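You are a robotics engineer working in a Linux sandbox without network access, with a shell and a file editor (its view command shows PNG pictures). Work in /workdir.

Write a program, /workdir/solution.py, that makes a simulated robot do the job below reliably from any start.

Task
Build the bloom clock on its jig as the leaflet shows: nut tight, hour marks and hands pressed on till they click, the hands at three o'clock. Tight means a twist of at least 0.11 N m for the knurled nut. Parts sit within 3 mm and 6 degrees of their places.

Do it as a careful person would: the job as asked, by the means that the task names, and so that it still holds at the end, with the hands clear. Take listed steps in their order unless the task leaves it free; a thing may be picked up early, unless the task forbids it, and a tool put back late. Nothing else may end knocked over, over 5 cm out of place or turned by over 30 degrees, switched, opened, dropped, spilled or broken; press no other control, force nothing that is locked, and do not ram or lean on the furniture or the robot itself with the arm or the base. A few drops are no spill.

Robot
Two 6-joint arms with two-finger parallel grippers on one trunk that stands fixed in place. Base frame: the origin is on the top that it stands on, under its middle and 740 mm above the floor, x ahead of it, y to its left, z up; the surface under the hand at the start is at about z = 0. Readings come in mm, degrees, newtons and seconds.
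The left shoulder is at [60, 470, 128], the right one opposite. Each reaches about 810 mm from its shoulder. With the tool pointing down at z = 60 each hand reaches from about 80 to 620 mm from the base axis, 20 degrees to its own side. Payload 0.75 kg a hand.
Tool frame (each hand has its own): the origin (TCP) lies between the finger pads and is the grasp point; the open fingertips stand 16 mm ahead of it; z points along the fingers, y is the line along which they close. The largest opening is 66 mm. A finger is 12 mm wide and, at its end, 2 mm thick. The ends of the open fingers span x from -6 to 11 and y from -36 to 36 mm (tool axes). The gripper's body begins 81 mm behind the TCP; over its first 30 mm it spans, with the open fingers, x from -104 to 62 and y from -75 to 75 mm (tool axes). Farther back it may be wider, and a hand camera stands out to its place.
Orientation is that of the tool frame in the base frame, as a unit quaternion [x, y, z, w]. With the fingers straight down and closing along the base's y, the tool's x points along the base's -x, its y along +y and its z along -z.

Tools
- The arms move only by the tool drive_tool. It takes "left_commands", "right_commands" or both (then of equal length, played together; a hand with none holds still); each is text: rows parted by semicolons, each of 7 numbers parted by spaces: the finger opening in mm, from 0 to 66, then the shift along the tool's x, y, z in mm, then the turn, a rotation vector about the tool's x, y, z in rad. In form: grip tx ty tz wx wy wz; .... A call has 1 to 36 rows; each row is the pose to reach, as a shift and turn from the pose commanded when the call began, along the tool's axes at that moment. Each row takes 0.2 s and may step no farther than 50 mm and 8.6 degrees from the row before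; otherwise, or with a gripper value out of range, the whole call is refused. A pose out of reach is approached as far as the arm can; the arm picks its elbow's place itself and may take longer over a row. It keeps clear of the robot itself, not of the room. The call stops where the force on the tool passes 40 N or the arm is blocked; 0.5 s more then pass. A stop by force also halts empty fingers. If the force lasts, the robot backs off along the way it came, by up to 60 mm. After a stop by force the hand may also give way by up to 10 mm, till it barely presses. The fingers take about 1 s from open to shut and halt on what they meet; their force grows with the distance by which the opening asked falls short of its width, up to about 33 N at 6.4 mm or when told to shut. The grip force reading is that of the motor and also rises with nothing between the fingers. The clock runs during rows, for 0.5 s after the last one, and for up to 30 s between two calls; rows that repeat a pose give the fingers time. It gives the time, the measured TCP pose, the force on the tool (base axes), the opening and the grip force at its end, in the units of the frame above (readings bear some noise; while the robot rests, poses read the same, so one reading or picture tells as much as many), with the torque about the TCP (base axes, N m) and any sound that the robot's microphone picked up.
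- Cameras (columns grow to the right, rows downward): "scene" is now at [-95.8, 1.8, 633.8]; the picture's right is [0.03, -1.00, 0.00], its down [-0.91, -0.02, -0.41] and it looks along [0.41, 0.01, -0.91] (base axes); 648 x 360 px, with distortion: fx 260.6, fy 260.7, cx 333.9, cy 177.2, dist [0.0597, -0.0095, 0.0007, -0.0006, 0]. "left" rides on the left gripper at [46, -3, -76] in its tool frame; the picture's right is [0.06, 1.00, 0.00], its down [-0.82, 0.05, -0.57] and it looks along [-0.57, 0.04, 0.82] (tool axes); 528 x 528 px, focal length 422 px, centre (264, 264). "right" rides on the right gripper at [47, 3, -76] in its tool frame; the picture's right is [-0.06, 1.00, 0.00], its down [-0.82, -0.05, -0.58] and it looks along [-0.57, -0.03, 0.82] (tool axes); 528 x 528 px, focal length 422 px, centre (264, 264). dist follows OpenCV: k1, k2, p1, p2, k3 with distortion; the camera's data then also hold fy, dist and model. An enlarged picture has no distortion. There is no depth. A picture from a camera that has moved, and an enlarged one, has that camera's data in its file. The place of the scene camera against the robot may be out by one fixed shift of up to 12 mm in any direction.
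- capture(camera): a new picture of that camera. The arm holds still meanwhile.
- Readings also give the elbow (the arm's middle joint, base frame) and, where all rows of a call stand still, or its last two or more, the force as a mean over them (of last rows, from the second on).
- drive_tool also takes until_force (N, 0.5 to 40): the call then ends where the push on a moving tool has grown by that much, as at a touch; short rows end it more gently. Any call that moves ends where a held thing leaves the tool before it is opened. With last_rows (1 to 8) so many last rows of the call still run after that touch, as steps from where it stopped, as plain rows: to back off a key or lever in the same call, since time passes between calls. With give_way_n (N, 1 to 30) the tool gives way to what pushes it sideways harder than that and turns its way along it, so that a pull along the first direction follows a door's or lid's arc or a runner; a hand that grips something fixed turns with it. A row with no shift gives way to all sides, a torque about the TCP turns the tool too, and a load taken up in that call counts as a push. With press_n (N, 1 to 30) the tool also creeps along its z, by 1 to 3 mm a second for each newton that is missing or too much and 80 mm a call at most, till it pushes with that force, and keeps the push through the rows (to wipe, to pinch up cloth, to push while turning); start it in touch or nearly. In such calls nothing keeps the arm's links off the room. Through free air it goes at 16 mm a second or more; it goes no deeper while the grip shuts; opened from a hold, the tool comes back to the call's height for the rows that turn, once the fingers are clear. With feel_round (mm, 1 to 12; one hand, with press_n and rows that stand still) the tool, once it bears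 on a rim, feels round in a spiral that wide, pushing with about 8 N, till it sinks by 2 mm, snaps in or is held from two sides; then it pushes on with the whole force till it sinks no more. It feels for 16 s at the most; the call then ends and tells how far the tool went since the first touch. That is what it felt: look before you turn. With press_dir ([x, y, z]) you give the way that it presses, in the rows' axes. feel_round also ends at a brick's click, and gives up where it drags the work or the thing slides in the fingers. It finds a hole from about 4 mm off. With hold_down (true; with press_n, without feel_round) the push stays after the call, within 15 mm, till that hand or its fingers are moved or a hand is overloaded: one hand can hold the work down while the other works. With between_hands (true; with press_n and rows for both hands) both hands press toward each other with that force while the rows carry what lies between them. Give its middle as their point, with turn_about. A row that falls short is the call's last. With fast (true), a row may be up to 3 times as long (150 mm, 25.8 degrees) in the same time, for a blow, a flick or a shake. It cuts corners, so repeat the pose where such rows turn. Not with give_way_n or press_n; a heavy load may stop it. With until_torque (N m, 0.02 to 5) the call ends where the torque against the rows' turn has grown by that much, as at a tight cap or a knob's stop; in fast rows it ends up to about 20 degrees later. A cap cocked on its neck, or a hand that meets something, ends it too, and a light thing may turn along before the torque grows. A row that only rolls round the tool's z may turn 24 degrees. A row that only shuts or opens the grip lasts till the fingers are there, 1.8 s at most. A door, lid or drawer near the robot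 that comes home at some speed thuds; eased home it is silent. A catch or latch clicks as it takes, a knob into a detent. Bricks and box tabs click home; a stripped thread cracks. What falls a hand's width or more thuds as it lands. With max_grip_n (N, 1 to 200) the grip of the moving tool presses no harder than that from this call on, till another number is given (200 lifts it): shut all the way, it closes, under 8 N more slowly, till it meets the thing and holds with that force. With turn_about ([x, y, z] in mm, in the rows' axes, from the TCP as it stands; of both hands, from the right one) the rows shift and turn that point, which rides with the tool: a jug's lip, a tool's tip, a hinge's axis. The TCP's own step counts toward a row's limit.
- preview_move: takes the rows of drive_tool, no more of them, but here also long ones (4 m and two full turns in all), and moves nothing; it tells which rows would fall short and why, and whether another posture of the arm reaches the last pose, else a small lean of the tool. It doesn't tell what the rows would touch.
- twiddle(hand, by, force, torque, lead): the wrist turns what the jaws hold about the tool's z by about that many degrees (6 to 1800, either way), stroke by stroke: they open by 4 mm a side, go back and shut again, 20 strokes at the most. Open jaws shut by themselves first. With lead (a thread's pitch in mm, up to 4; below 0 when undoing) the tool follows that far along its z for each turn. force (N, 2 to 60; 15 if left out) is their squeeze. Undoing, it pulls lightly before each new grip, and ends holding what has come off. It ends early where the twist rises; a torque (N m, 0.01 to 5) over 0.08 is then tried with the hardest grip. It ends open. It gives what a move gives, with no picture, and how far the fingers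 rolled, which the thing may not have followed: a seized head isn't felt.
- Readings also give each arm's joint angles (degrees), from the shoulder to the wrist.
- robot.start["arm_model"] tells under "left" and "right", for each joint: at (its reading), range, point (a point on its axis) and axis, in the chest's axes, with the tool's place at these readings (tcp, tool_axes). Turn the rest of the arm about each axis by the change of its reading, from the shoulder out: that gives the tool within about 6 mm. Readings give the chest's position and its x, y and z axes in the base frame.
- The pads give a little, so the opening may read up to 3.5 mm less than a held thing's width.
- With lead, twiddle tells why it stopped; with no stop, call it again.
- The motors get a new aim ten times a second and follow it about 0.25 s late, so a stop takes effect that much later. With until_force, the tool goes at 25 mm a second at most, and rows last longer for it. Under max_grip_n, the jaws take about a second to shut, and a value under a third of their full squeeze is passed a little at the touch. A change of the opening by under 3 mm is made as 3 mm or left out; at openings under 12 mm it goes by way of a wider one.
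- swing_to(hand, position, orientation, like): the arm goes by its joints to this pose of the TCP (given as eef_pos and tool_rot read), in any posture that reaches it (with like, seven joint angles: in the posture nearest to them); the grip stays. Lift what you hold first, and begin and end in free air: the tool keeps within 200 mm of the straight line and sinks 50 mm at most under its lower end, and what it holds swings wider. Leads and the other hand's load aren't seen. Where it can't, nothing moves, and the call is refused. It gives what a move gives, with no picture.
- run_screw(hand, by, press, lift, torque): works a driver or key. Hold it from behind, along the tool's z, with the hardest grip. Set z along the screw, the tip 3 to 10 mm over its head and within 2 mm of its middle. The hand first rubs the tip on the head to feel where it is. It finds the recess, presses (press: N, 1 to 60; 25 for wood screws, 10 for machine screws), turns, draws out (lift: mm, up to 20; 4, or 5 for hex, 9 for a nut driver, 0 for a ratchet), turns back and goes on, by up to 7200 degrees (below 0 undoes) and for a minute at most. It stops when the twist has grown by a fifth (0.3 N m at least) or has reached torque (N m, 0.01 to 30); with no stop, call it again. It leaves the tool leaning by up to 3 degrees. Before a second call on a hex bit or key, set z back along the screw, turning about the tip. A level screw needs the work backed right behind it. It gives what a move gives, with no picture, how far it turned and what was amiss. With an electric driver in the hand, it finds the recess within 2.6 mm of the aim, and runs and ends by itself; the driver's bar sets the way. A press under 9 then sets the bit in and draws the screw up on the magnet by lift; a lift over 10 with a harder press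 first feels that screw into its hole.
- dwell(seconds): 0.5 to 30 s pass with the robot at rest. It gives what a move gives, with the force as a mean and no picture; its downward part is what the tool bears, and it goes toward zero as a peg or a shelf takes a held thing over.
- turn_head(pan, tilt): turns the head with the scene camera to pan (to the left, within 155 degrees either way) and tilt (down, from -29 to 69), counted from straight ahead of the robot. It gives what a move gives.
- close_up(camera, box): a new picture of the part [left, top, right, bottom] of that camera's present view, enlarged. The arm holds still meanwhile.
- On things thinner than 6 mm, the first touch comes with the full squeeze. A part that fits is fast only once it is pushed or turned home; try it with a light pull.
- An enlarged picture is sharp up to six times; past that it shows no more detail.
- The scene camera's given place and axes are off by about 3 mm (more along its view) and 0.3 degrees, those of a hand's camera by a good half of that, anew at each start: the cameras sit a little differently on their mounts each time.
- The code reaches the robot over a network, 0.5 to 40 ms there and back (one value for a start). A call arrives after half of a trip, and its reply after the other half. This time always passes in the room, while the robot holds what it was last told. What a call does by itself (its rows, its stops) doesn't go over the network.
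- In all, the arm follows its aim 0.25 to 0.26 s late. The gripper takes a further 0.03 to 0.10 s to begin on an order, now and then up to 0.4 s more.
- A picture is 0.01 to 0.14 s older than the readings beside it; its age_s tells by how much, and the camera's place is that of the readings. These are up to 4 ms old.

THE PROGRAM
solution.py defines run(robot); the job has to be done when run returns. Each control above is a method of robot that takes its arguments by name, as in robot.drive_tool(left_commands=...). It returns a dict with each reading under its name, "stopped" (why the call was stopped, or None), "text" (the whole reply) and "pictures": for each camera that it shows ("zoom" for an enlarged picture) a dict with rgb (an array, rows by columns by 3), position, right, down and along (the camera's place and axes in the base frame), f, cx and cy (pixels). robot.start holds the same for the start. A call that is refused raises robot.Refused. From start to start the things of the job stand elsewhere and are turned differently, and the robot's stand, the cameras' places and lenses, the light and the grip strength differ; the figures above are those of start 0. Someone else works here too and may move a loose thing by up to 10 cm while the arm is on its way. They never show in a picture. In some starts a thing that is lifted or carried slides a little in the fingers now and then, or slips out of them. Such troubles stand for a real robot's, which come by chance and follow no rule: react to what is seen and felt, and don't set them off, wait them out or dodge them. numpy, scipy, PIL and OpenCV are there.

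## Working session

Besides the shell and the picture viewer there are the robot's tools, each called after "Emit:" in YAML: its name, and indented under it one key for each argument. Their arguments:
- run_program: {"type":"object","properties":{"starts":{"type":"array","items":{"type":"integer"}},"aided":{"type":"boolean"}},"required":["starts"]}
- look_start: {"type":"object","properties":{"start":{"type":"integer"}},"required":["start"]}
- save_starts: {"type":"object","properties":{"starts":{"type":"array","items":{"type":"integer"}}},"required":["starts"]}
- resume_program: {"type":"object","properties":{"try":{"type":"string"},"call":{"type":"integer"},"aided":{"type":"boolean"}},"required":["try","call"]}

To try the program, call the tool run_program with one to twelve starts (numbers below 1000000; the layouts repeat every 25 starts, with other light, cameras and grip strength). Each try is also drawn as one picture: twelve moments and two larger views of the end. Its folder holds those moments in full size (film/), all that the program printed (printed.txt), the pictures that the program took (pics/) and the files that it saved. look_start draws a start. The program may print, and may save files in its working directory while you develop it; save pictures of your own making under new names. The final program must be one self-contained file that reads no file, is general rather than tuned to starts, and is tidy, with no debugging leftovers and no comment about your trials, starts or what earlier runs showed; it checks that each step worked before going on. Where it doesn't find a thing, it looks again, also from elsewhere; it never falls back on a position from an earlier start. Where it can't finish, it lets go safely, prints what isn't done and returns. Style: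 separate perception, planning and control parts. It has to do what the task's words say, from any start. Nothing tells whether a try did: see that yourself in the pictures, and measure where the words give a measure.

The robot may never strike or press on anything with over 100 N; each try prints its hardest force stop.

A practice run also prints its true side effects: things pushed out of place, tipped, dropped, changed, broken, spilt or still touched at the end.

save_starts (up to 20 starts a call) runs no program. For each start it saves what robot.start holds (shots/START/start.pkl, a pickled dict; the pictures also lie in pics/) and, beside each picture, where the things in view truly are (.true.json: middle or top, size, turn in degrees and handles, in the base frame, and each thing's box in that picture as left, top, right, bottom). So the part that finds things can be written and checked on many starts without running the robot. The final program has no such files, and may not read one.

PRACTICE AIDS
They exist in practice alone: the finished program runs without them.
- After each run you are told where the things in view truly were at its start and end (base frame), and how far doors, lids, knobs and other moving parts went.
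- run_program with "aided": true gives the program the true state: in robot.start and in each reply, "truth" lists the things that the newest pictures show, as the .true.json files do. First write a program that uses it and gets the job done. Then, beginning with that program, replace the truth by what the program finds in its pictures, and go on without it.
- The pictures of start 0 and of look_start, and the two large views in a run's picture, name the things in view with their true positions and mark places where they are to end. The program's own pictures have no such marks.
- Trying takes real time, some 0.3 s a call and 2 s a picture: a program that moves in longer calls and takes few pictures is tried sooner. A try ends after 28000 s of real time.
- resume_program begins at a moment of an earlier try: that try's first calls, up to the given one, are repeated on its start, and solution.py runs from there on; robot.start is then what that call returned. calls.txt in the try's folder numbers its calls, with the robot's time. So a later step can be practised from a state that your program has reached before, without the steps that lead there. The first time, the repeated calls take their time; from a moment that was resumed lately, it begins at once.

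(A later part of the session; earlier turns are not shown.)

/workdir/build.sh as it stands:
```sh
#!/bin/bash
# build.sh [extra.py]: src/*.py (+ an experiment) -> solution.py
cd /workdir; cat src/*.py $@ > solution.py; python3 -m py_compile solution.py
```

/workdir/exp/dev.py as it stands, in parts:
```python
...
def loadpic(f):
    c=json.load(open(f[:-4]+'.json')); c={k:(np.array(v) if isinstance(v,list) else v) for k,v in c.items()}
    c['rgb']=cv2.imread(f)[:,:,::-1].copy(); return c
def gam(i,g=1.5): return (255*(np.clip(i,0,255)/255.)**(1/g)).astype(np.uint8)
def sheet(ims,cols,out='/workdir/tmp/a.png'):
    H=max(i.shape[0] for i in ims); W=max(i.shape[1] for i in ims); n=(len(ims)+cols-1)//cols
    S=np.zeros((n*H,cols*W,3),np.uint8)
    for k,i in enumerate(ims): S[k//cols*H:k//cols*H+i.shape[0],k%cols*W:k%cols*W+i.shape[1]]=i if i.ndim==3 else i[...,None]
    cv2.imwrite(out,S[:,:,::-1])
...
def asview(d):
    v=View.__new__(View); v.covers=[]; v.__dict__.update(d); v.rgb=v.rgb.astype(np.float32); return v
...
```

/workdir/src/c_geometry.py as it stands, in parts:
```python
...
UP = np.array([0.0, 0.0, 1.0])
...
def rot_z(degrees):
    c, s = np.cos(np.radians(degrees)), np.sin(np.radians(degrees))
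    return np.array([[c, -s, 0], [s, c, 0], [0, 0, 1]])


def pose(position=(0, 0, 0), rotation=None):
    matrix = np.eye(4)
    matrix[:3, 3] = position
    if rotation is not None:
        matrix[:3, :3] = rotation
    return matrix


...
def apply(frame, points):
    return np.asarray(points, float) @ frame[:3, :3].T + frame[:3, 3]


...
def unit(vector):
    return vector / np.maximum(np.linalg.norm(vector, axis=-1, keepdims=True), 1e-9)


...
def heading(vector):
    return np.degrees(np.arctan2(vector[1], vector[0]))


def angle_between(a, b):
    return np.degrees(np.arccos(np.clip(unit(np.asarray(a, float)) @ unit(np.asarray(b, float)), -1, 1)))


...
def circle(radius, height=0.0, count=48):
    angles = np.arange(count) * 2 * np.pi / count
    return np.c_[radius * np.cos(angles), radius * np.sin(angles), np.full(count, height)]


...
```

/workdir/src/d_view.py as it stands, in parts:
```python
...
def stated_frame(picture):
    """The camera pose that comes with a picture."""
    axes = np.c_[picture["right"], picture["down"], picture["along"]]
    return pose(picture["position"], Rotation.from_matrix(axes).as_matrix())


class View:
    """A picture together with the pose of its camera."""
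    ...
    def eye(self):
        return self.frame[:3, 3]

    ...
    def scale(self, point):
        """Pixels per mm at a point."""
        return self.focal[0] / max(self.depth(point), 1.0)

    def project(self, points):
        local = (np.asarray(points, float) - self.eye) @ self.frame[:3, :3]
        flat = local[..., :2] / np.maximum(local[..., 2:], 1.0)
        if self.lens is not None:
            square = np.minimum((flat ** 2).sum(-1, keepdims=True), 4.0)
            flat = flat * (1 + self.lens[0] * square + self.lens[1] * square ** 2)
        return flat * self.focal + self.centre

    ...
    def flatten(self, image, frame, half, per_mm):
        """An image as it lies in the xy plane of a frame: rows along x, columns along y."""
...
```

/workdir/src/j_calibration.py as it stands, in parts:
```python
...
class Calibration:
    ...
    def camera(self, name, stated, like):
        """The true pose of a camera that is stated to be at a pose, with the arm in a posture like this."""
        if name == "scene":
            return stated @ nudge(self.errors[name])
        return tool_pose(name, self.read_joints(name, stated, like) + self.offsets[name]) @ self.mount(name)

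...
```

```bash
cd /workdir
python3 - <<'E'
exec(open('/workdir/exp/dev.py').read())
log,cal=pickle.load(open('runs/010_start0/log.pkl','rb'))
sheet([cv2.resize(gam(asview(log[i][2]).rgb,1.3),(660,660),interpolation=cv2.INTER_CUBIC) for i in (20,21,22,23,24,25)],3)
E
```

```text
(no output)
```

View /workdir/tmp/a.png

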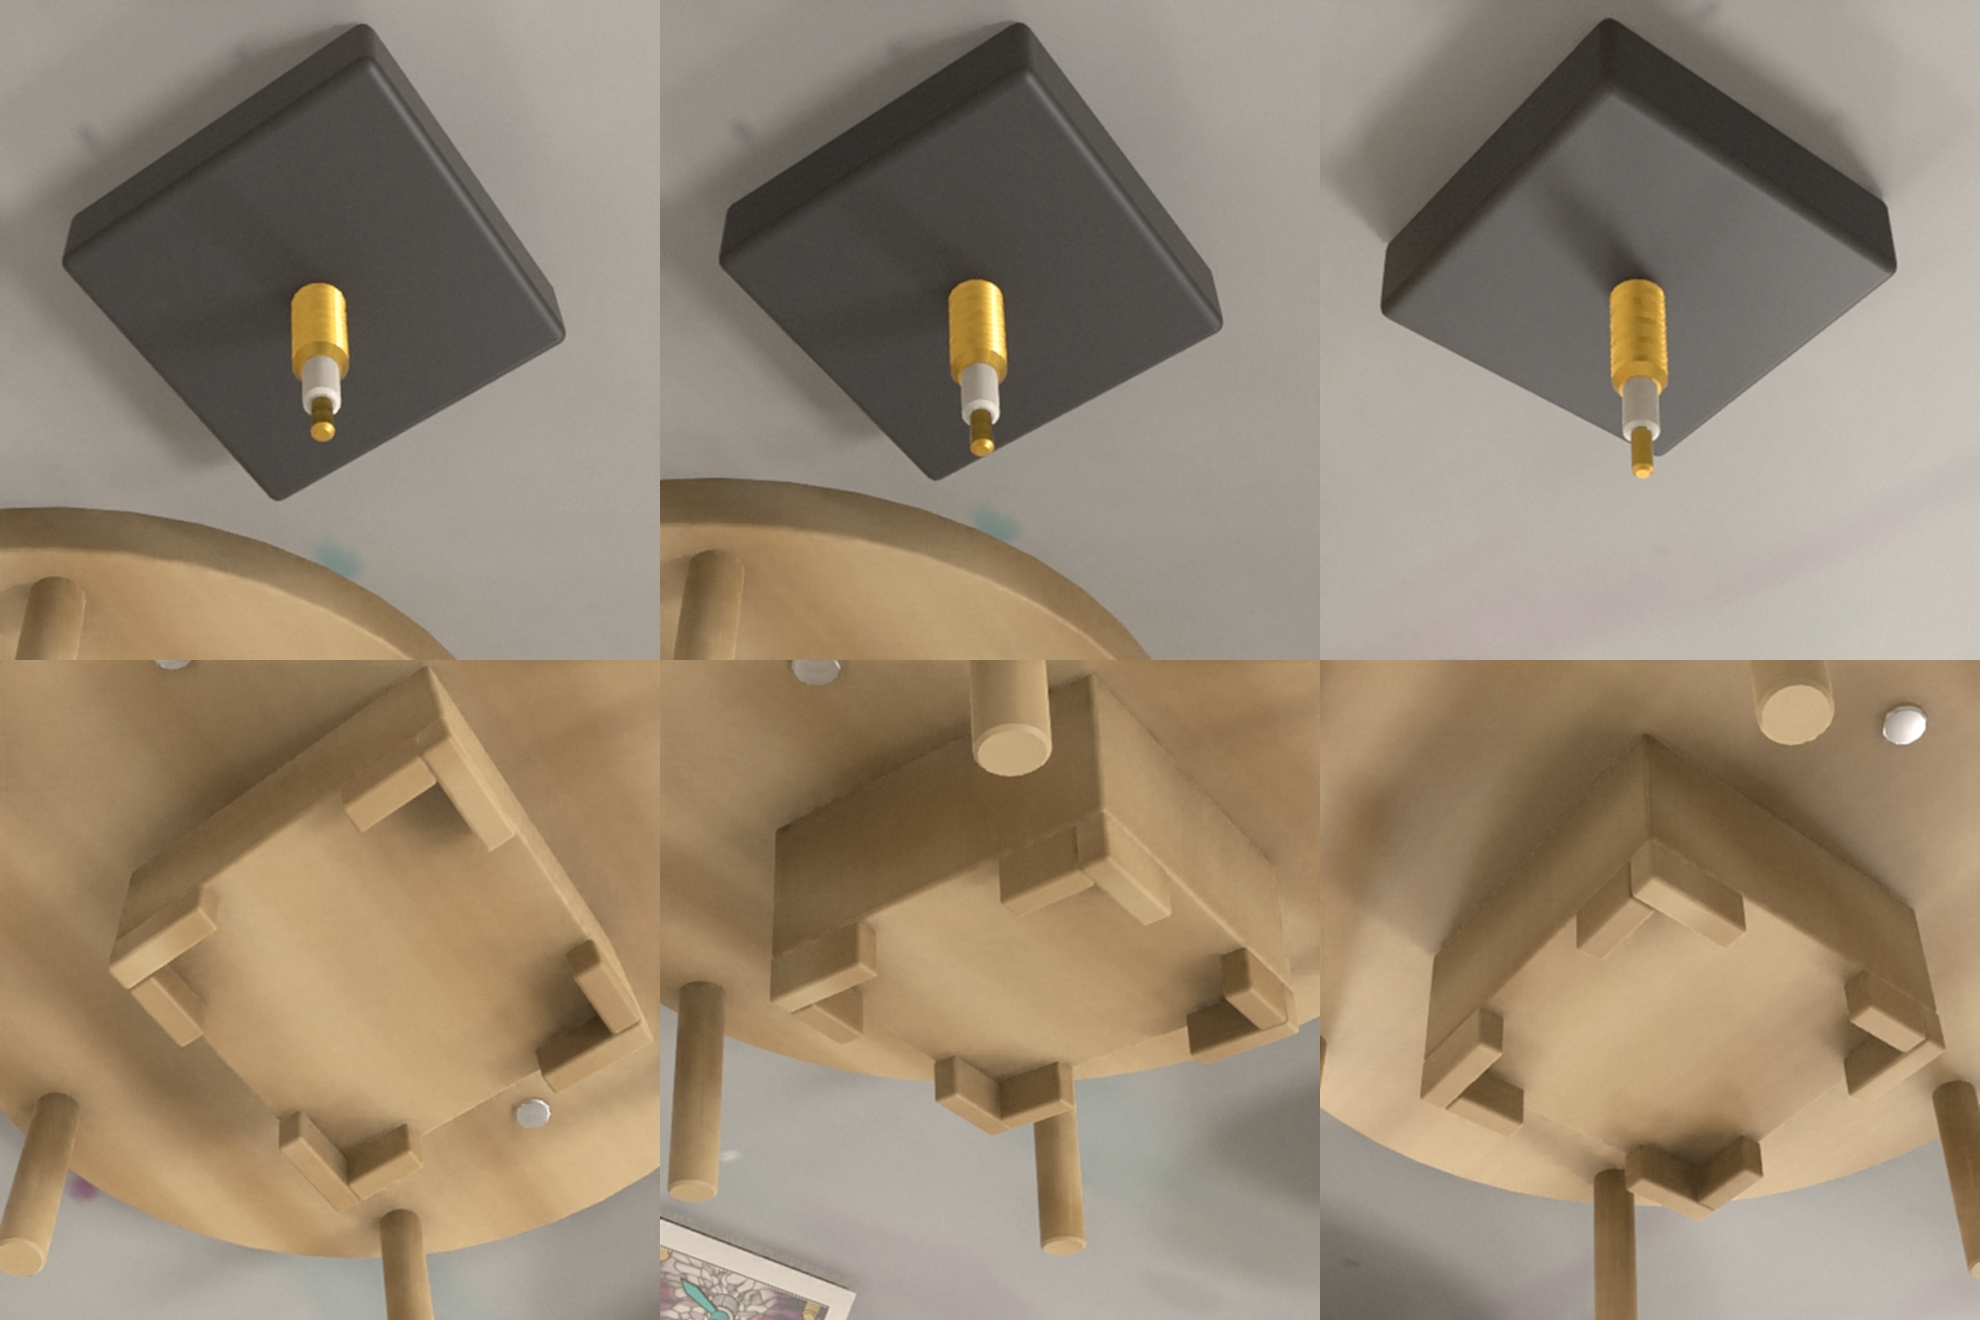

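```bash
cd /workdir && cat > /tmp/s.py <<'E'
exec(open('/workdir/exp/dev.py').read())
log,cal=pickle.load(open('runs/010_start0/log.pkl','rb'))
V=[asview(l[2]) for l in log]
J=np.array([317,-59,0.])
# model x: outer half, inner half, base top, floor, top, postR, postTop, yaw
def pts(x,k):
    o,i,zb,zf,zt,R,zp,sy,zs=x[:9]; P=lambda h:rot_z(-30*h)@[R,0,0]+[0,0,zp]
    if k==0: return [([-o,-o,zb],(424,667)),([-o,o,zt],(654,1040)),([o,-o,zt],(110,967)),([o,-o,zb],(133,875)),([o,o,zt],(345,1213)),([i,i,zt],(349,1184)),([i,i,zf],(346,1158)),([0,sy,zs],(532,1113)),(P(0),(21,1255))]
    if k==1: return [([-o,-o,zb],(1092,676)),([-o,-o,zt],(1108,852)),([o,-o,zb],(777,828)),([o,-o,zt],(770,1002)),([-o,o,zt],(1298,1028)),([o,o,zt],(995,1134)),([i,i,zt],(1002,1116)),([i,i,zf],(998,1085)),(P(4),(1011,750)),(P(0),(693,1190)),(P(10),(1063,1246)),([0,-sy,zs],(816,668))]
    return [([o,-o,zb],(1645,734)),([o,-o,zt],(1635,880)),([o,o,zt],(1421,1097)),([o,o,zb],(1438,957)),([-o,-o,zt],(1945,1048)),([-o,-o,zb],(1914,908)),([-o,o,zt],(1702,1220)),([-i,i,zt],(1702,1203)),([-i,i,zf],(1699,1176)),(P(2),(1793,714)),([0,-sy,zs],(1904,725))]
def res(x):
    out=[]
    for k in range(3):
        F=pose(J+x[9:12]+x[13+3*k:16+3*k],rot_z(x[12]))
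        for p,px in pts(x,k): out+=list(V[23+k].project(apply(F,p))-np.array(px)%660*.8)
    return np.r_[out,x[13:]/.5,(x[2]-12)*10]
r=least_squares(res,np.r_[34,29,12,36,44,80,55,62,13,np.zeros(13)],loss='soft_l1'); print(r.x,np.abs(r.fun).round(0))
# movement
def arc(v,c,r,z,a0,a1,n=16):
    az=heading(v.eye-c); a=np.radians(az+np.linspace(a0,a1,n))
    return np.stack([np.c_[r*np.cos(a),r*np.sin(a),np.full(n,z)],np.c_[-np.sin(a),np.cos(a),0*a]],1)
M=np.array([197,-165,0.])
def ptm(x,k):
    h,z1,z2,z3=x[:4]; c=27.4
    b=[[(360,23),(371,58),(62,262),(566,335),(278,500),(322,433),(319,283),(320,342),(321,389)],[(1020,22),(1030,72),(719,260),(1223,324),(934,480),(982,448),(977,279),(978,350),(980,402)],[(1609,18),(1609,86),(1381,310),(1897,266),(1660,456),(1643,472),(1637,279),(1639,361),(1641,420)]][k]
    u=unit((V[20+k].eye-M)*[1,1,0])@rot_z(7); Q=rot_z(90) if k==2 else np.eye(3)
    m=[Q@[-c,-c,.6],Q@[-c,-c,h-.5],Q@[c,-c,h-.5],Q@[-c,c,h-.5],Q@[c,c,h-.5],[0,0,50],4*u+[0,0,h],4*u+[0,0,z1],2.5*u+[0,0,z2]]
    return zip(m,b)
def res(x):
    out=[]
    for k in range(3):
        F=pose(M+x[5+3*k:8+3*k],rot_z(x[4]))
        for p,px in ptm(x,k): out+=list(V[20+k].project(apply(F,p))-np.array(px)%660*.8)
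    return out
r=least_squares(res,np.r_[16,33,43,0,7,np.zeros(9)],loss='soft_l1'); print(r.x,np.abs(r.fun).round(0))
ims=[cv2.resize(gam(V[22].rgb,1.3)[205:395,225:290],None,fx=5,fy=5,interpolation=cv2.INTER_CUBIC)]
F=pose(M+r.x[11:14]); im=ims[0].copy()
for z in range(16,52,2):
    p=(V[22].project(apply(F,[0,0,z]))-[225,205])*5; cv2.circle(im,(int(p[0]),int(p[1])),2,(255,0,0),-1); cv2.putText(im,str(z),(int(p[0])+5,int(p[1])),0,.4,(255,0,0))
sheet(ims+[im],2)
print(V[22].scale(M+[0,0,40]),angle_between(V[22].eye-M-[0,0,40],UP))
E
python3 /tmp/s.py
```

```text
[ 33.8   28.81  12.    41.23  48.57  84.29  58.52  62.44  13.02 -10.2    3.56   1.74   0.8    0.16  -0.01   0.04   0.06  -1.48  -2.31  -0.24   1.82   0.99] [ 2.  1.  1.  1.  0.  2.  1.  0.  3.  2.  2.  1.  0.  1.  3.  1.  1.  2.  1.  4.  0.  3.  0.  0.  1.  2.  1.  2.  1.  0.  2.  2.  0.  0.  0.  1.  1.  0.  2.  1.  0.  1.  0.  0. 14.  4.  2.  2.  1.
  2.  0.  0.  1.  1.  0.  1.  2.  1.  1.  2.  1.  1.  1.  0.  0.  0.  0.  0.  3.  5.  0.  4.  2.  0.]
[15.27 33.22 42.96 18.86  7.45  1.56  0.81 -0.29  2.1   1.26 -1.25 -0.16  3.1   0.17] [4. 0. 1. 0. 1. 0. 0. 2. 0. 1. 0. 0. 1. 3. 0. 0. 0. 0. 1. 0. 3. 2. 1. 1. 0. 3. 1. 0. 0. 1. 1. 3. 0. 1. 0. 0. 1. 0. 0. 4. 1. 3. 1. 2. 1. 0. 1. 1. 1. 4. 0. 1. 1. 0.]
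5.711328659685363 48.056709984566936
```

View /workdir/tmp/a.png

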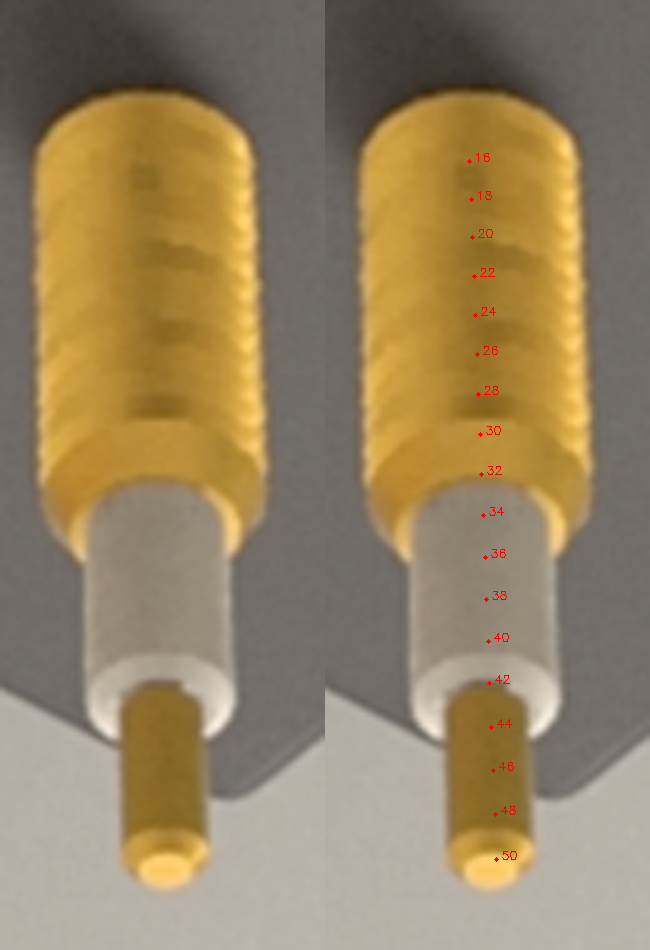

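```bash
cd /workdir
for r in 002_start0 003_start0 005_start0 006_start0; do echo $r; ls runs/$r/pics/*.png | xargs -n1 basename | tr '\n' ' '; echo; done; cat exp/e2.py | head -30
```

```text
002_start0
000_left.png 000_right.png 000_scene.png 002_scene.png 003_zoom.png 
003_start0
000_left.png 000_right.png 000_scene.png 002_zoom.png 003_zoom.png 004_zoom.png 005_zoom.png 006_zoom.png 007_zoom.png 009_zoom.png 010_zoom.png 011_zoom.png 012_zoom.png 013_zoom.png 
005_start0
000_left.png 000_right.png 000_scene.png 061_scene.png 
006_start0
000_left.png 000_right.png 000_scene.png 002_scene.png 005_zoom.png 008_zoom.png 011_zoom.png 013_zoom.png 017_zoom.png 019_zoom.png 023_right.png 025_right.png 027_right.png 029_right.png 032_right.png 033_zoom.png 
def run(robot):
    t0=time.time()
    robot.turn_head(pan=-10,tilt=50)
    c=robot.capture(camera='scene')['pictures']['scene']
    print('t',time.time()-t0)
    # tool z along +y (pointing left), tool y vertical or in the picture plane
    v=np.array([280,-100,280.])-c['position']; v/=np.linalg.norm(v)
    z=np.cross(v,[0,0,1]); z/=np.linalg.norm(z); z=-z
    for name,x in (('x_toward',-v),('x_up',np.cross(z,v)*np.sign(np.cross(z,v)[2])),('x_away',v)):
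        R=np.c_[x,np.cross(z,x),z]
        try: r=swing(robot,'right',mk([280,0,280],R))
        except robot.Refused as e: print('refused',e); continue
        show(name,r); print('t',time.time()-t0)
        for g in (66,16):
            r=robot.drive_tool(right_commands=rows(g,[[0]*6])); show('g',r)
            zoom_at(robot,'scene',c,[280,-100,280],200); print('t',time.time()-t0)
    r=swing(robot,'right',mk([330,-270,100],DOWN)); show('board',r)
    for g in (66,40,25,13,0):
        r=robot.drive_tool(right_commands=rows(g,[[0]*6])); show('g',r); print('t',time.time()-t0)
        robot.capture(camera='right'); print('t',time.time()-t0)
    r=robot.close_up(camera='right',box=[180,130,356,306]); print(r['text'])
```

```bash
cd /workdir && python3 - <<'E'
exec(open('/workdir/exp/dev.py').read())
ims=[]
for k,n in ((0,'005'),(1,'011'),(2,'017')):
    c=loadpic(f'runs/006_start0/pics/{n}_zoom.png'); v=View(c,stated_frame(c))
    e=np.array([280,-100,280.])-loadpic('runs/006_start0/pics/002_scene.png')['position']; e=unit(e)
    z=-unit(np.cross(e,UP)); xu=np.cross(z,e); xu*=np.sign(xu[2]); x=[-e,xu,e][k]; T=pose([280,0,280],np.c_[x,np.cross(z,x),z])
    a=1 if k!=1 else 0
    R=np.c_[T[:3,a],T[:3,2],np.cross(T[:3,a],T[:3,2])]
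    im=v.flatten(v.rgb,pose(apply(T,[0,0,-100]),R),150,2.1); im=gam(im,2.4).copy()
    for u in range(-140,150,20):
        for w in range(-240,50,20): cv2.circle(im,(int((w+250)*2.1),int((u+150)*2.1)),1 if (u and w) else 2,(255,0,0),-1)
        cv2.putText(im,str(u),(0,int((u+150)*2.1)),0,.35,(255,255,0))
    for w in range(-240,50,40): cv2.putText(im,str(w),(int((w+250)*2.1)-10,625),0,.35,(255,255,0))
    ims.append(im)
sheet(ims,3)
E
```

```text
(no output)
```

View /workdir/tmp/a.png

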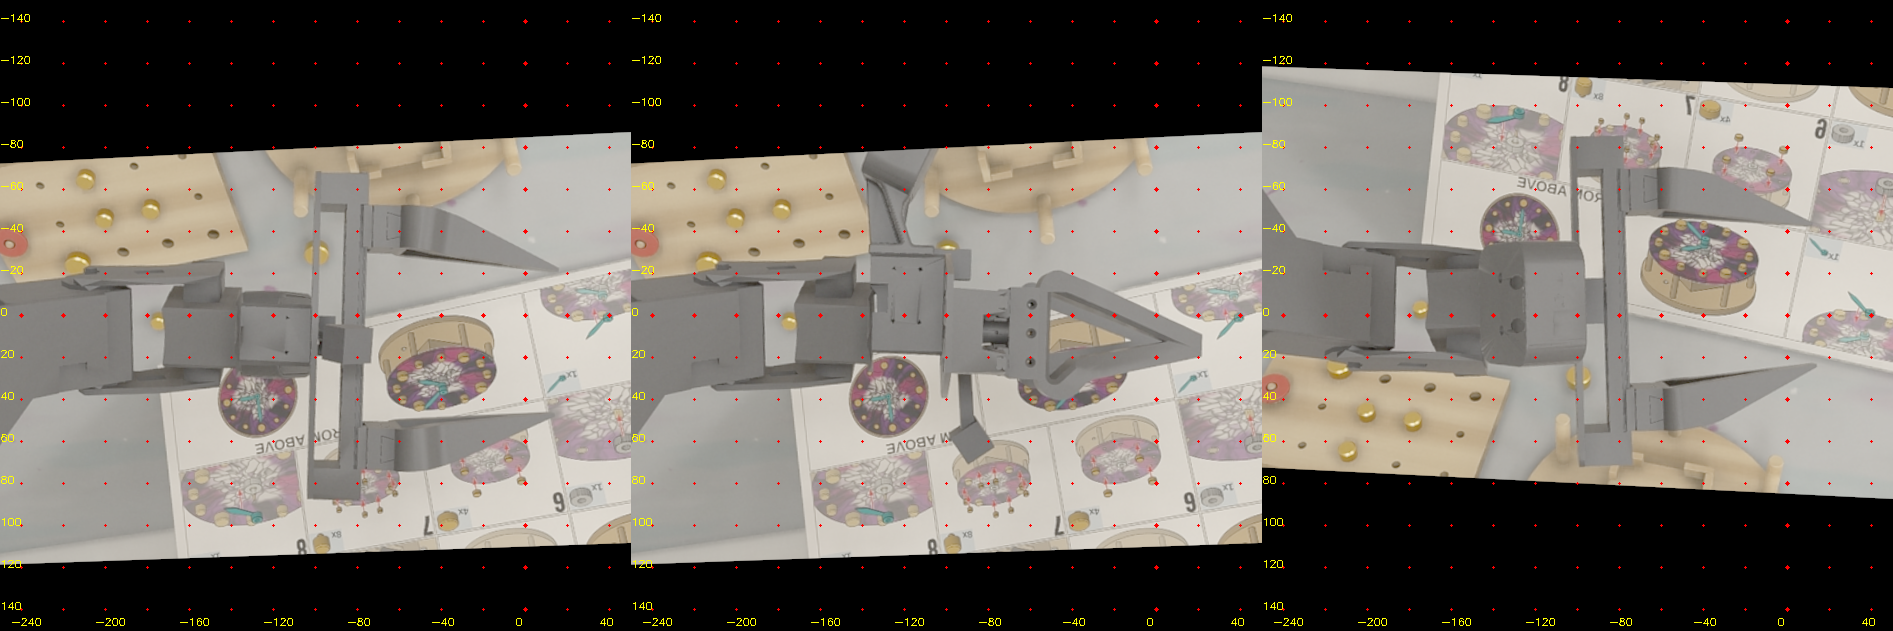

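```bash
cd /workdir && python3 - <<'E'
import pickle,json,glob,numpy as np
for s in range(20):
    d=pickle.load(open(f'shots/{s}/start.pkl','rb')); print(s,d['right_eef_pos'],d['right_tool_rot'],d['left_eef_pos'],d['head pan, tilt'],d['chest position'],d['pictures']['scene']['f'])
for f in ('002_scene','005_zoom'): print(json.load(open(f'runs/006_start0/pics/{f}.json')))
E
```

```text
0 [331.7, -400.6, 280.0] [0.0, 1.0, -0.002, -0.004] [397.0, 470.2, 276.5] [1.5, 66.1] [0.0, 0.1, 127.9] 260.6
1 [278.5, -312.5, 348.7] [-0.001, 1.0, -0.003, -0.004] [395.3, 469.8, 204.2] [-1.8, 61.6] [-0.1, -0.0, 127.9] 297.6
2 [258.4, -398.7, 311.9] [0.0, 1.0, -0.002, -0.001] [397.2, 470.4, 307.6] [-2.8, 67.5] [0.0, -0.0, 128.1] 288.1
3 [282.9, -401.5, 274.6] [0.0, 1.0, -0.003, -0.004] [396.5, 469.5, 269.9] [-8.3, 57.5] [-0.0, -0.1, 128.0] 228.4
4 [286.5, -443.9, 355.3] [0.0, 1.0, -0.002, -0.003] [396.0, 470.0, 204.6] [-0.8, 58.0] [-0.0, 0.1, 127.9] 285.5
5 [328.5, -374.2, 275.3] [0.0, 1.0, -0.002, -0.003] [395.8, 470.3, 269.5] [-0.9, 61.7] [0.1, 0.1, 128.1] 272.8
6 [330.2, -501.6, 307.8] [0.002, 1.0, 0.0, -0.003] [396.8, 469.3, 302.5] [-16.1, 44.5] [0.0, 0.1, 128.0] 247.8
7 [276.3, -314.5, 362.7] [-0.001, 1.0, -0.003, -0.002] [395.7, 469.5, 204.9] [-24.5, 50.5] [-0.0, -0.1, 128.0] 284.7
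8 [365.8, -443.5, 262.5] [0.0, 1.0, 0.001, -0.004] [396.7, 470.4, 258.3] [9.3, 68.8] [-0.1, 0.1, 128.1] 265.5
9 [379.4, -399.6, 289.2] [0.0, 1.0, -0.001, -0.005] [396.8, 469.2, 283.9] [-16.4, 62.7] [0.0, -0.0, 127.9] 241.7
10 [319.1, -472.8, 342.5] [-0.001, 1.0, -0.001, -0.003] [395.5, 469.8, 204.9] [-23.0, 51.2] [-0.1, 0.1, 128.0] 292.1
11 [259.0, -374.8, 360.0] [0.0, 1.0, 0.0, -0.004] [396.1, 469.6, 205.3] [-17.3, 58.7] [0.0, 0.2, 128.1] 293.9
12 [292.7, -339.8, 262.2] [0.0, 1.0, -0.002, -0.002] [396.5, 469.1, 258.3] [-12.0, 63.6] [0.1, 0.0, 128.0] 221.9
13 [368.5, -425.7, 265.2] [0.0, 1.0, -0.002, -0.005] [396.9, 470.9, 260.5] [-16.2, 50.9] [0.0, -0.0, 127.8] 222.5
14 [318.3, -471.2, 304.0] [-0.002, 1.0, -0.001, -0.004] [397.4, 470.1, 299.3] [1.9, 56.7] [0.0, -0.1, 127.9] 223.0
15 [298.8, -411.8, 271.7] [-0.001, 1.0, -0.001, -0.002] [396.5, 469.9, 267.2] [-1.8, 55.8] [0.0, 0.0, 128.1] 280.5
16 [304.7, -414.3, 322.8] [-0.001, 1.0, -0.001, -0.003] [395.3, 470.4, 204.7] [-10.2, 61.3] [-0.0, 0.0, 127.9] 227.4
17 [365.5, -439.0, 311.8] [0.0, 1.0, 0.0, -0.004] [396.9, 470.0, 307.3] [8.4, 61.3] [0.1, -0.1, 128.0] 229.0
18 [344.9, -378.9, 263.9] [0.0, 1.0, -0.002, -0.004] [396.8, 470.2, 257.6] [-23.7, 59.2] [0.1, 0.1, 128.1] 285.8
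19 [283.1, -366.7, 283.5] [-0.001, 1.0, 0.0, -0.003] [396.9, 469.4, 279.0] [-15.0, 61.8] [0.1, -0.0, 128.0] 268.4
{'position': [-76.5, -14.8, 655.0], 'right': [-0.1747, -0.9846, 0.0], 'down': [-0.7538, 0.1337, -0.6434], 'along': [0.6335, -0.1124, -0.7656], 'f': 260.6, 'cx': 333.9, 'cy': 177.2, 'fy': 260.7, 'dist': [0.0597, -0.0095, 0.0007, -0.0006, 0], 'model': 'radial', 'age_s': 0.119}
{'position': [-76.5, -14.8, 655.0], 'right': [-0.1747, -0.9846, 0.0], 'down': [-0.7537, 0.1338, -0.6435], 'along': [0.6336, -0.1124, -0.7655], 'f': 938.6, 'cx': 288.1, 'cy': 251.9, 'age_s': 0.118}
```

```bash
cd /workdir && cat > exp/e9.py <<'E'
import pickle
def run(robot):
    robot.turn_head(pan=-17,tilt=56)
    p=robot.capture(camera='scene')['pictures']['scene']; v=View(p,stated_frame(p))
    g=np.array([[x,y,0] for x in range(0,641,20) for y in range(-600,321,20)],float); g=g[np.hypot(g[:,0]-60,g[:,1]+470)>90]
    px=np.clip(v.project(g),1,v.size-1); tile=np.maximum(0.52*v.focal[0],108)*v.size/v.size[0]; step=tile-8
    low=px.min(0); out=[]
    for cell in sorted({tuple(c) for c in ((px-low)//step).astype(int)}):
        c=np.clip(low+np.array(cell)*step-4,0,v.size-tile)
        out.append(robot.close_up(camera='scene',box=[int(round(x)) for x in (*c,*(c+tile))])['pictures']['zoom'])
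    pickle.dump(out,open('log.pkl','wb'))
E
./build.sh exp/e9.py
```

```text
(no output)
```

Emit:
run_program:
  starts: [2,5,7,10,13,16]

```text
start 2: the program ran to its end; ended at 2 s after 14 calls; force stops 0; side effects: none; picture: runs/015_start2/film.png
truly, at the start (base frame, mm): clock movement middle [414.0, 36.0, 25.0], turned -70.0 degrees; rubber washer middle [353.0, -357.0, 23.0], turned -90.0 degrees; painted clock face middle [304.0, 209.0, 48.0], turned -69.0 degrees; knurled nut middle [92.0, -225.0, 5.0], turned -154.0 degrees; large hour mark middle [405.0, -166.0, 7.0], turned 31.0 degrees; small hour mark middle [180.0, -190.0, 7.0], turned -84.0 degrees; small hour mark middle [317.0, -247.0, 14.0], turned -90.0 degrees; large hour mark middle [389.0, -247.0, 14.0], turned -90.0 degrees; small hour mark middle [153.0, -310.0, 7.0], turned 129.0 degrees; small hour mark middle [179.0, -375.0, 7.0], turned -74.0 degrees; large hour mark middle [389.0, -283.0, 14.0], turned -90.0 degrees; small hour mark middle [245.0, -208.0, 7.0], turned -110.0 degrees; small hour mark middle [268.0, -261.0, 7.0], turned -171.0 degrees; large hour mark middle [459.0, -382.0, 7.0], turned -31.0 degrees; small hour mark middle [353.0, -283.0, 14.0], turned -90.0 degrees; small hour mark middle [285.0, -294.0, 6.0], turned -92.0 degrees
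truly, at the end (base frame, mm): clock movement middle [414.0, 36.0, 25.0], turned -70.0 degrees; rubber washer middle [353.0, -357.0, 23.0], turned -90.0 degrees; painted clock face middle [304.0, 209.0, 48.0], turned -69.0 degrees; knurled nut middle [92.0, -225.0, 5.0], turned -154.0 degrees; large hour mark middle [405.0, -166.0, 7.0], turned 31.0 degrees; small hour mark middle [180.0, -190.0, 7.0], turned -84.0 degrees; small hour mark middle [317.0, -247.0, 14.0], turned -90.0 degrees; large hour mark middle [389.0, -247.0, 14.0], turned -90.0 degrees; small hour mark middle [153.0, -310.0, 7.0], turned 129.0 degrees; small hour mark middle [179.0, -375.0, 7.0], turned -74.0 degrees; large hour mark middle [389.0, -283.0, 14.0], turned -90.0 degrees; small hour mark middle [245.0, -208.0, 7.0], turned -110.0 degrees; small hour mark middle [268.0, -261.0, 7.0], turned -171.0 degrees; large hour mark middle [459.0, -382.0, 7.0], turned -31.0 degrees; small hour mark middle [353.0, -283.0, 14.0], turned -90.0 degrees; small hour mark middle [285.0, -294.0, 6.0], turned -92.0 degrees

start 5: the program ran to its end; ended at 1 s after 14 calls; force stops 0; side effects: none; picture: runs/015_start5/film.png
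truly, at the start (base frame, mm): clock movement middle [207.0, -222.0, 25.0], turned 57.0 degrees; rubber washer middle [353.0, -357.0, 23.0], turned -90.0 degrees; painted clock face middle [336.0, 132.0, 48.0], turned -79.0 degrees; knurled nut middle [216.0, -328.0, 5.0], turned -103.0 degrees; large hour mark middle [390.0, -183.0, 8.0], turned 37.0 degrees; small hour mark middle [317.0, -211.0, 14.0], turned -90.0 degrees; small hour mark middle [240.0, -150.0, 7.0], turned 120.0 degrees; large hour mark middle [389.0, -247.0, 14.0], turned -90.0 degrees; small hour mark middle [167.0, -307.0, 7.0], turned 114.0 degrees; small hour mark middle [317.0, -319.0, 14.0], turned -90.0 degrees; large hour mark middle [440.0, -235.0, 7.0], turned -5.0 degrees; small hour mark middle [425.0, -80.0, 7.0], turned -168.0 degrees; small hour mark middle [162.0, -136.0, 7.0], turned 15.0 degrees; large hour mark middle [437.0, -327.0, 7.0], turned -46.0 degrees; small hour mark middle [353.0, -283.0, 14.0], turned -90.0 degrees; small hour mark middle [353.0, -319.0, 14.0], turned -90.0 degrees
truly, at the end (base frame, mm): clock movement middle [207.0, -222.0, 25.0], turned 57.0 degrees; rubber washer middle [353.0, -357.0, 23.0], turned -90.0 degrees; painted clock face middle [336.0, 132.0, 48.0], turned -79.0 degrees; knurled nut middle [216.0, -328.0, 5.0], turned -103.0 degrees; large hour mark middle [390.0, -183.0, 8.0], turned 37.0 degrees; small hour mark middle [317.0, -211.0, 14.0], turned -90.0 degrees; small hour mark middle [240.0, -150.0, 7.0], turned 120.0 degrees; large hour mark middle [389.0, -247.0, 14.0], turned -90.0 degrees; small hour mark middle [167.0, -307.0, 7.0], turned 114.0 degrees; small hour mark middle [317.0, -319.0, 14.0], turned -90.0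 degrees; large hour mark middle [440.0, -235.0, 7.0], turned -5.0 degrees; small hour mark middle [425.0, -80.0, 7.0], turned -168.0 degrees; small hour mark middle [162.0, -136.0, 7.0], turned 15.0 degrees; large hour mark middle [437.0, -327.0, 7.0], turned -46.0 degrees; small hour mark middle [353.0, -283.0, 14.0], turned -90.0 degrees; small hour mark middle [353.0, -319.0, 14.0], turned -90.0 degrees

start 7: the program ran to its end; ended at 1 s after 14 calls; force stops 0; side effects: none; picture: runs/015_start7/film.png
truly, at the start (base frame, mm): clock movement middle [488.0, -173.0, 25.0], turned -78.0 degrees; rubber washer middle [403.0, -407.0, 23.0], turned -90.0 degrees; painted clock face middle [346.0, 81.0, 48.0], turned -92.0 degrees; knurled nut middle [175.0, -279.0, 5.0], turned -37.0 degrees; large hour mark middle [506.0, -285.0, 7.0], turned -97.0 degrees; small hour mark middle [367.0, -261.0, 14.0], turned -90.0 degrees; small hour mark middle [296.0, -239.0, 7.0], turned 34.0 degrees; large hour mark middle [272.0, -196.0, 7.0], turned 148.0 degrees; small hour mark middle [318.0, -275.0, 7.0], turned -171.0 degrees; small hour mark middle [200.0, -427.0, 7.0], turned -81.0 degrees; large hour mark middle [468.0, -319.0, 8.0], turned 40.0 degrees; small hour mark middle [336.0, -213.0, 7.0], turned 109.0 degrees; small hour mark middle [403.0, -297.0, 14.0], turned -90.0 degrees; large hour mark middle [496.0, -359.0, 7.0], turned -16.0 degrees; small hour mark middle [251.0, -283.0, 7.0], turned 45.0 degrees; small hour mark middle [403.0, -369.0, 14.0], turned -90.0 degrees
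truly, at the end (base frame, mm): clock movement middle [488.0, -173.0, 25.0], turned -78.0 degrees; rubber washer middle [403.0, -407.0, 23.0], turned -90.0 degrees; painted clock face middle [346.0, 81.0, 48.0], turned -92.0 degrees; knurled nut middle [175.0, -279.0, 5.0], turned -37.0 degrees; large hour mark middle [506.0, -285.0, 7.0], turned -97.0 degrees; small hour mark middle [367.0, -261.0, 14.0], turned -90.0 degrees; small hour mark middle [296.0, -239.0, 7.0], turned 34.0 degrees; large hour mark middle [272.0, -196.0, 7.0], turned 148.0 degrees; small hour mark middle [318.0, -275.0, 7.0], turned -171.0 degrees; small hour mark middle [200.0, -427.0, 7.0], turned -81.0 degrees; large hour mark middle [468.0, -319.0, 8.0], turned 40.0 degrees; small hour mark middle [336.0, -213.0, 7.0], turned 109.0 degrees; small hour mark middle [403.0, -297.0, 14.0], turned -90.0 degrees; large hour mark middle [496.0, -359.0, 7.0], turned -16.0 degrees; small hour mark middle [251.0, -283.0, 7.0], turned 45.0 degrees; small hour mark middle [403.0, -369.0, 14.0], turned -90.0 degrees

start 10: the program ran to its end; ended at 1 s after 14 calls; force stops 0; side effects: none; picture: runs/015_start10/film.png
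truly, at the start (base frame, mm): clock movement middle [177.0, -248.0, 25.0], turned -34.0 degrees; rubber washer middle [403.0, -407.0, 23.0], turned -90.0 degrees; painted clock face middle [298.0, 102.0, 48.0], turned -93.0 degrees; knurled nut middle [264.0, -261.0, 5.0], turned -115.0 degrees; large hour mark middle [514.0, -82.0, 7.0], turned -7.0 degrees; small hour mark middle [312.0, -261.0, 7.0], turned 135.0 degrees; small hour mark middle [367.0, -297.0, 14.0], turned -90.0 degrees; large hour mark middle [524.0, -205.0, 7.0], turned -98.0 degrees; small hour mark middle [367.0, -333.0, 14.0], turned -90.0 degrees; small hour mark middle [367.0, -369.0, 14.0], turned -90.0 degrees; large hour mark middle [529.0, -284.0, 7.0], turned -140.0 degrees; small hour mark middle [485.0, -258.0, 7.0], turned -11.0 degrees; large hour mark middle [439.0, -369.0, 14.0], turned -90.0 degrees; small hour mark middle [403.0, -333.0, 14.0], turned -90.0 degrees; small hour mark middle [300.0, -215.0, 7.0], turned 19.0 degrees; hour hand middle [235.0, -350.0, 4.0], turned 81.0 degrees
truly, at the end (base frame, mm): clock movement middle [177.0, -248.0, 25.0], turned -34.0 degrees; rubber washer middle [403.0, -407.0, 23.0], turned -90.0 degrees; painted clock face middle [298.0, 102.0, 48.0], turned -93.0 degrees; knurled nut middle [264.0, -261.0, 5.0], turned -115.0 degrees; large hour mark middle [514.0, -82.0, 7.0], turned -7.0 degrees; small hour mark middle [312.0, -261.0, 7.0], turned 135.0 degrees; small hour mark middle [367.0, -297.0, 14.0], turned -90.0 degrees; large hour mark middle [524.0, -205.0, 7.0], turned -98.0 degrees; small hour mark middle [367.0, -333.0, 14.0], turned -90.0 degrees; small hour mark middle [367.0, -369.0, 14.0], turned -90.0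 degrees; large hour mark middle [529.0, -284.0, 7.0], turned -140.0 degrees; small hour mark middle [485.0, -258.0, 7.0], turned -11.0 degrees; large hour mark middle [439.0, -369.0, 14.0], turned -90.0 degrees; small hour mark middle [403.0, -333.0, 14.0], turned -90.0 degrees; small hour mark middle [300.0, -215.0, 7.0], turned 19.0 degrees; hour hand middle [235.0, -350.0, 4.0], turned 81.0 degrees

start 13: the program ran to its end; ended at 2 s after 15 calls; force stops 0; side effects: none; picture: runs/015_start13/film.png
truly, at the start (base frame, mm): clock movement middle [135.0, -83.0, 25.0], turned -109.0 degrees; rubber washer middle [377.0, -395.0, 23.0], turned -101.0 degrees; painted clock face middle [371.0, 110.0, 48.0], turned -67.0 degrees; knurled nut middle [260.0, -186.0, 5.0], turned -86.0 degrees; small hour mark middle [370.0, -245.0, 14.0], turned -101.0 degrees; small hour mark middle [363.0, -280.0, 14.0], turned -101.0 degrees; large hour mark middle [518.0, -133.0, 7.0], turned 21.0 degrees; small hour mark middle [356.0, -315.0, 14.0], turned -101.0 degrees; small hour mark middle [349.0, -351.0, 14.0], turned -101.0 degrees; small hour mark middle [438.0, -223.0, 6.0], turned 164.0 degrees; large hour mark middle [420.0, -365.0, 14.0], turned -101.0 degrees; small hour mark middle [384.0, -358.0, 14.0], turned -101.0 degrees; hour hand middle [219.0, -278.0, 4.0], turned 101.0 degrees; minute hand middle [216.0, -466.0, 4.0], turned 155.0 degrees; oak frame strip middle [362.0, 463.0, 11.0], turned -179.0 degrees; oak frame strip middle [358.0, 515.0, 11.0], turned 0.0 degrees
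truly, at the end (base frame, mm): clock movement middle [135.0, -83.0, 25.0], turned -109.0 degrees; rubber washer middle [377.0, -395.0, 23.0], turned -101.0 degrees; painted clock face middle [371.0, 110.0, 48.0], turned -67.0 degrees; knurled nut middle [260.0, -186.0, 5.0], turned -86.0 degrees; large hour mark middle [398.0, -152.0, 8.0], turned -24.0 degrees; small hour mark middle [370.0, -245.0, 14.0], turned -101.0 degrees; small hour mark middle [363.0, -280.0, 14.0], turned -101.0 degrees; large hour mark middle [518.0, -133.0, 7.0], turned 21.0 degrees; small hour mark middle [356.0, -315.0, 14.0], turned -101.0 degrees; small hour mark middle [349.0, -351.0, 14.0], turned -101.0 degrees; large hour mark middle [532.0, -195.0, 7.0], turned -24.0 degrees; small hour mark middle [438.0, -223.0, 6.0], turned 164.0 degrees; large hour mark middle [420.0, -365.0, 14.0], turned -101.0 degrees; small hour mark middle [384.0, -358.0, 14.0], turned -101.0 degrees; hour hand middle [219.0, -278.0, 4.0], turned 101.0 degrees; minute hand middle [216.0, -466.0, 4.0], turned 155.0 degrees

start 16: the program ran to its end; ended at 2 s after 15 calls; force stops 0; side effects: none; picture: runs/015_start16/film.png
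truly, at the start (base frame, mm): clock movement middle [470.0, -237.0, 25.0], turned -165.0 degrees; rubber washer middle [357.0, -359.0, 23.0], turned -91.0 degrees; painted clock face middle [278.0, 109.0, 48.0], turned -62.0 degrees; knurled nut middle [112.0, -159.0, 5.0], turned -77.0 degrees; large hour mark middle [402.0, -185.0, 8.0], turned 176.0 degrees; small hour mark middle [323.0, -248.0, 14.0], turned -91.0 degrees; large hour mark middle [395.0, -250.0, 14.0], turned -91.0 degrees; large hour mark middle [394.0, -286.0, 14.0], turned -91.0 degrees; small hour mark middle [360.0, -213.0, 14.0], turned -91.0 degrees; small hour mark middle [290.0, -276.0, 6.0], turned -91.0 degrees; large hour mark middle [394.0, -322.0, 14.0], turned -91.0 degrees; small hour mark middle [358.0, -285.0, 14.0], turned -91.0 degrees; hour hand middle [151.0, -228.0, 4.0], turned -67.0 degrees; minute hand middle [218.0, -395.0, 4.0], turned 41.0 degrees; oak frame strip middle [312.0, 463.0, 11.0], turned -179.0 degrees; oak frame strip middle [308.0, 515.0, 11.0], turned 0.0 degrees
truly, at the end (base frame, mm): clock movement middle [470.0, -237.0, 25.0], turned -165.0 degrees; rubber washer middle [357.0, -359.0, 23.0], turned -91.0 degrees; painted clock face middle [278.0, 109.0, 48.0], turned -62.0 degrees; knurled nut middle [112.0, -159.0, 5.0], turned -77.0 degrees; large hour mark middle [402.0, -185.0, 8.0], turned 176.0 degrees; small hour mark middle [323.0, -248.0, 14.0], turned -91.0 degrees; large hour mark middle [395.0, -250.0, 14.0], turned -91.0 degrees; large hour mark middle [394.0, -286.0, 14.0], turned -91.0 degrees; small hour mark middle [360.0, -213.0, 14.0], turned -91.0 degrees; small hour mark middle [290.0, -276.0, 6.0], turned -91.0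 degrees; large hour mark middle [394.0, -322.0, 14.0], turned -91.0 degrees; small hour mark middle [358.0, -285.0, 14.0], turned -91.0 degrees; hour hand middle [151.0, -228.0, 4.0], turned -67.0 degrees; minute hand middle [218.0, -395.0, 4.0], turned 41.0 degrees; oak frame strip middle [312.0, 463.0, 11.0], turned -179.0 degrees; oak frame strip middle [308.0, 515.0, 11.0], turned 0.0 degrees
```

```bash
cd /workdir && cat >> src/d_view.py <<'E'


def overhead(views, low, high, per_mm):
    """Joins pictures from one place into one that looks straight down on a part of the table, x upward."""
    eye, size = views[0].eye, ((np.asarray(high) - low) * per_mm).astype(int)
    picture = {"position": eye, "right": [0, -1, 0], "down": [-1, 0, 0], "along": -UP, "f": per_mm * eye[2],
               "cx": (high[1] - eye[1]) * per_mm, "cy": (high[0] - eye[0]) * per_mm, "rgb": np.zeros((*size, 3))}
    joined = View(picture, stated_frame(picture))

    def to_pixels(view):
        lens = [[view.focal[0], 0, view.centre[0] - 0.5], [0, view.focal[1], view.centre[1] - 0.5], [0, 0, 1]]
        return lens @ view.frame[:3, :3].T

    for view in views:
        warp, shape = to_pixels(joined) @ np.linalg.inv(to_pixels(view)), tuple(size[::-1].tolist())
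        inside = cv2.warpPerspective(np.pad(np.ones(view.size[::-1] - 8, np.uint8), 4), warp, shape, flags=cv2.INTER_NEAREST)
        joined.rgb[inside > 0] = cv2.warpPerspective(view.rgb, warp, shape)[inside > 0]
    return joined
E
cat > /tmp/s.py <<'E'
exec(open('/workdir/exp/dev.py').read())
ims=[];sm=[]
for s in (2,5,7,10,13,16):
    T=[View(p,stated_frame(p)) for p in pickle.load(open(f'runs/015_start{s}/log.pkl','rb'))]
    t=time.time(); v=overhead(T,[-10,-610],[660,330],1.5); print(s,len(T),time.time()-t,np.median(v.rgb[700:900,100:400].reshape(-1,3),0))
    ims.append(v.rgb.astype(np.uint8))
    r,g,b=np.moveaxis(cv2.GaussianBlur(v.rgb,(0,0),.8),-1,0); sm.append(np.clip((1-b/(r+1))*300,0,255).astype(np.uint8)[150:850,450:1250])
sheet([ims[1],ims[4]],1); sheet([cv2.resize(cv2.applyColorMap(i,cv2.COLORMAP_JET)[:,:,::-1],None,fx=.8,fy=.8) for i in sm],3,'tmp/b.png')
E
python3 /tmp/s.py
```

```text
2 12 0.22046923637390137 [123.18 125.16 121.02]
5 12 0.20834684371948242 [ 94.31  99.63 101.48]
7 12 0.2019803524017334 [105.55 104.97 103.07]
10 12 0.19580817222595215 [118.45 120.14 113.79]
13 13 0.21022319793701172 [119.53 115.62 108.12]
16 13 0.20368504524230957 [122.29 124.3  118.76]
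```

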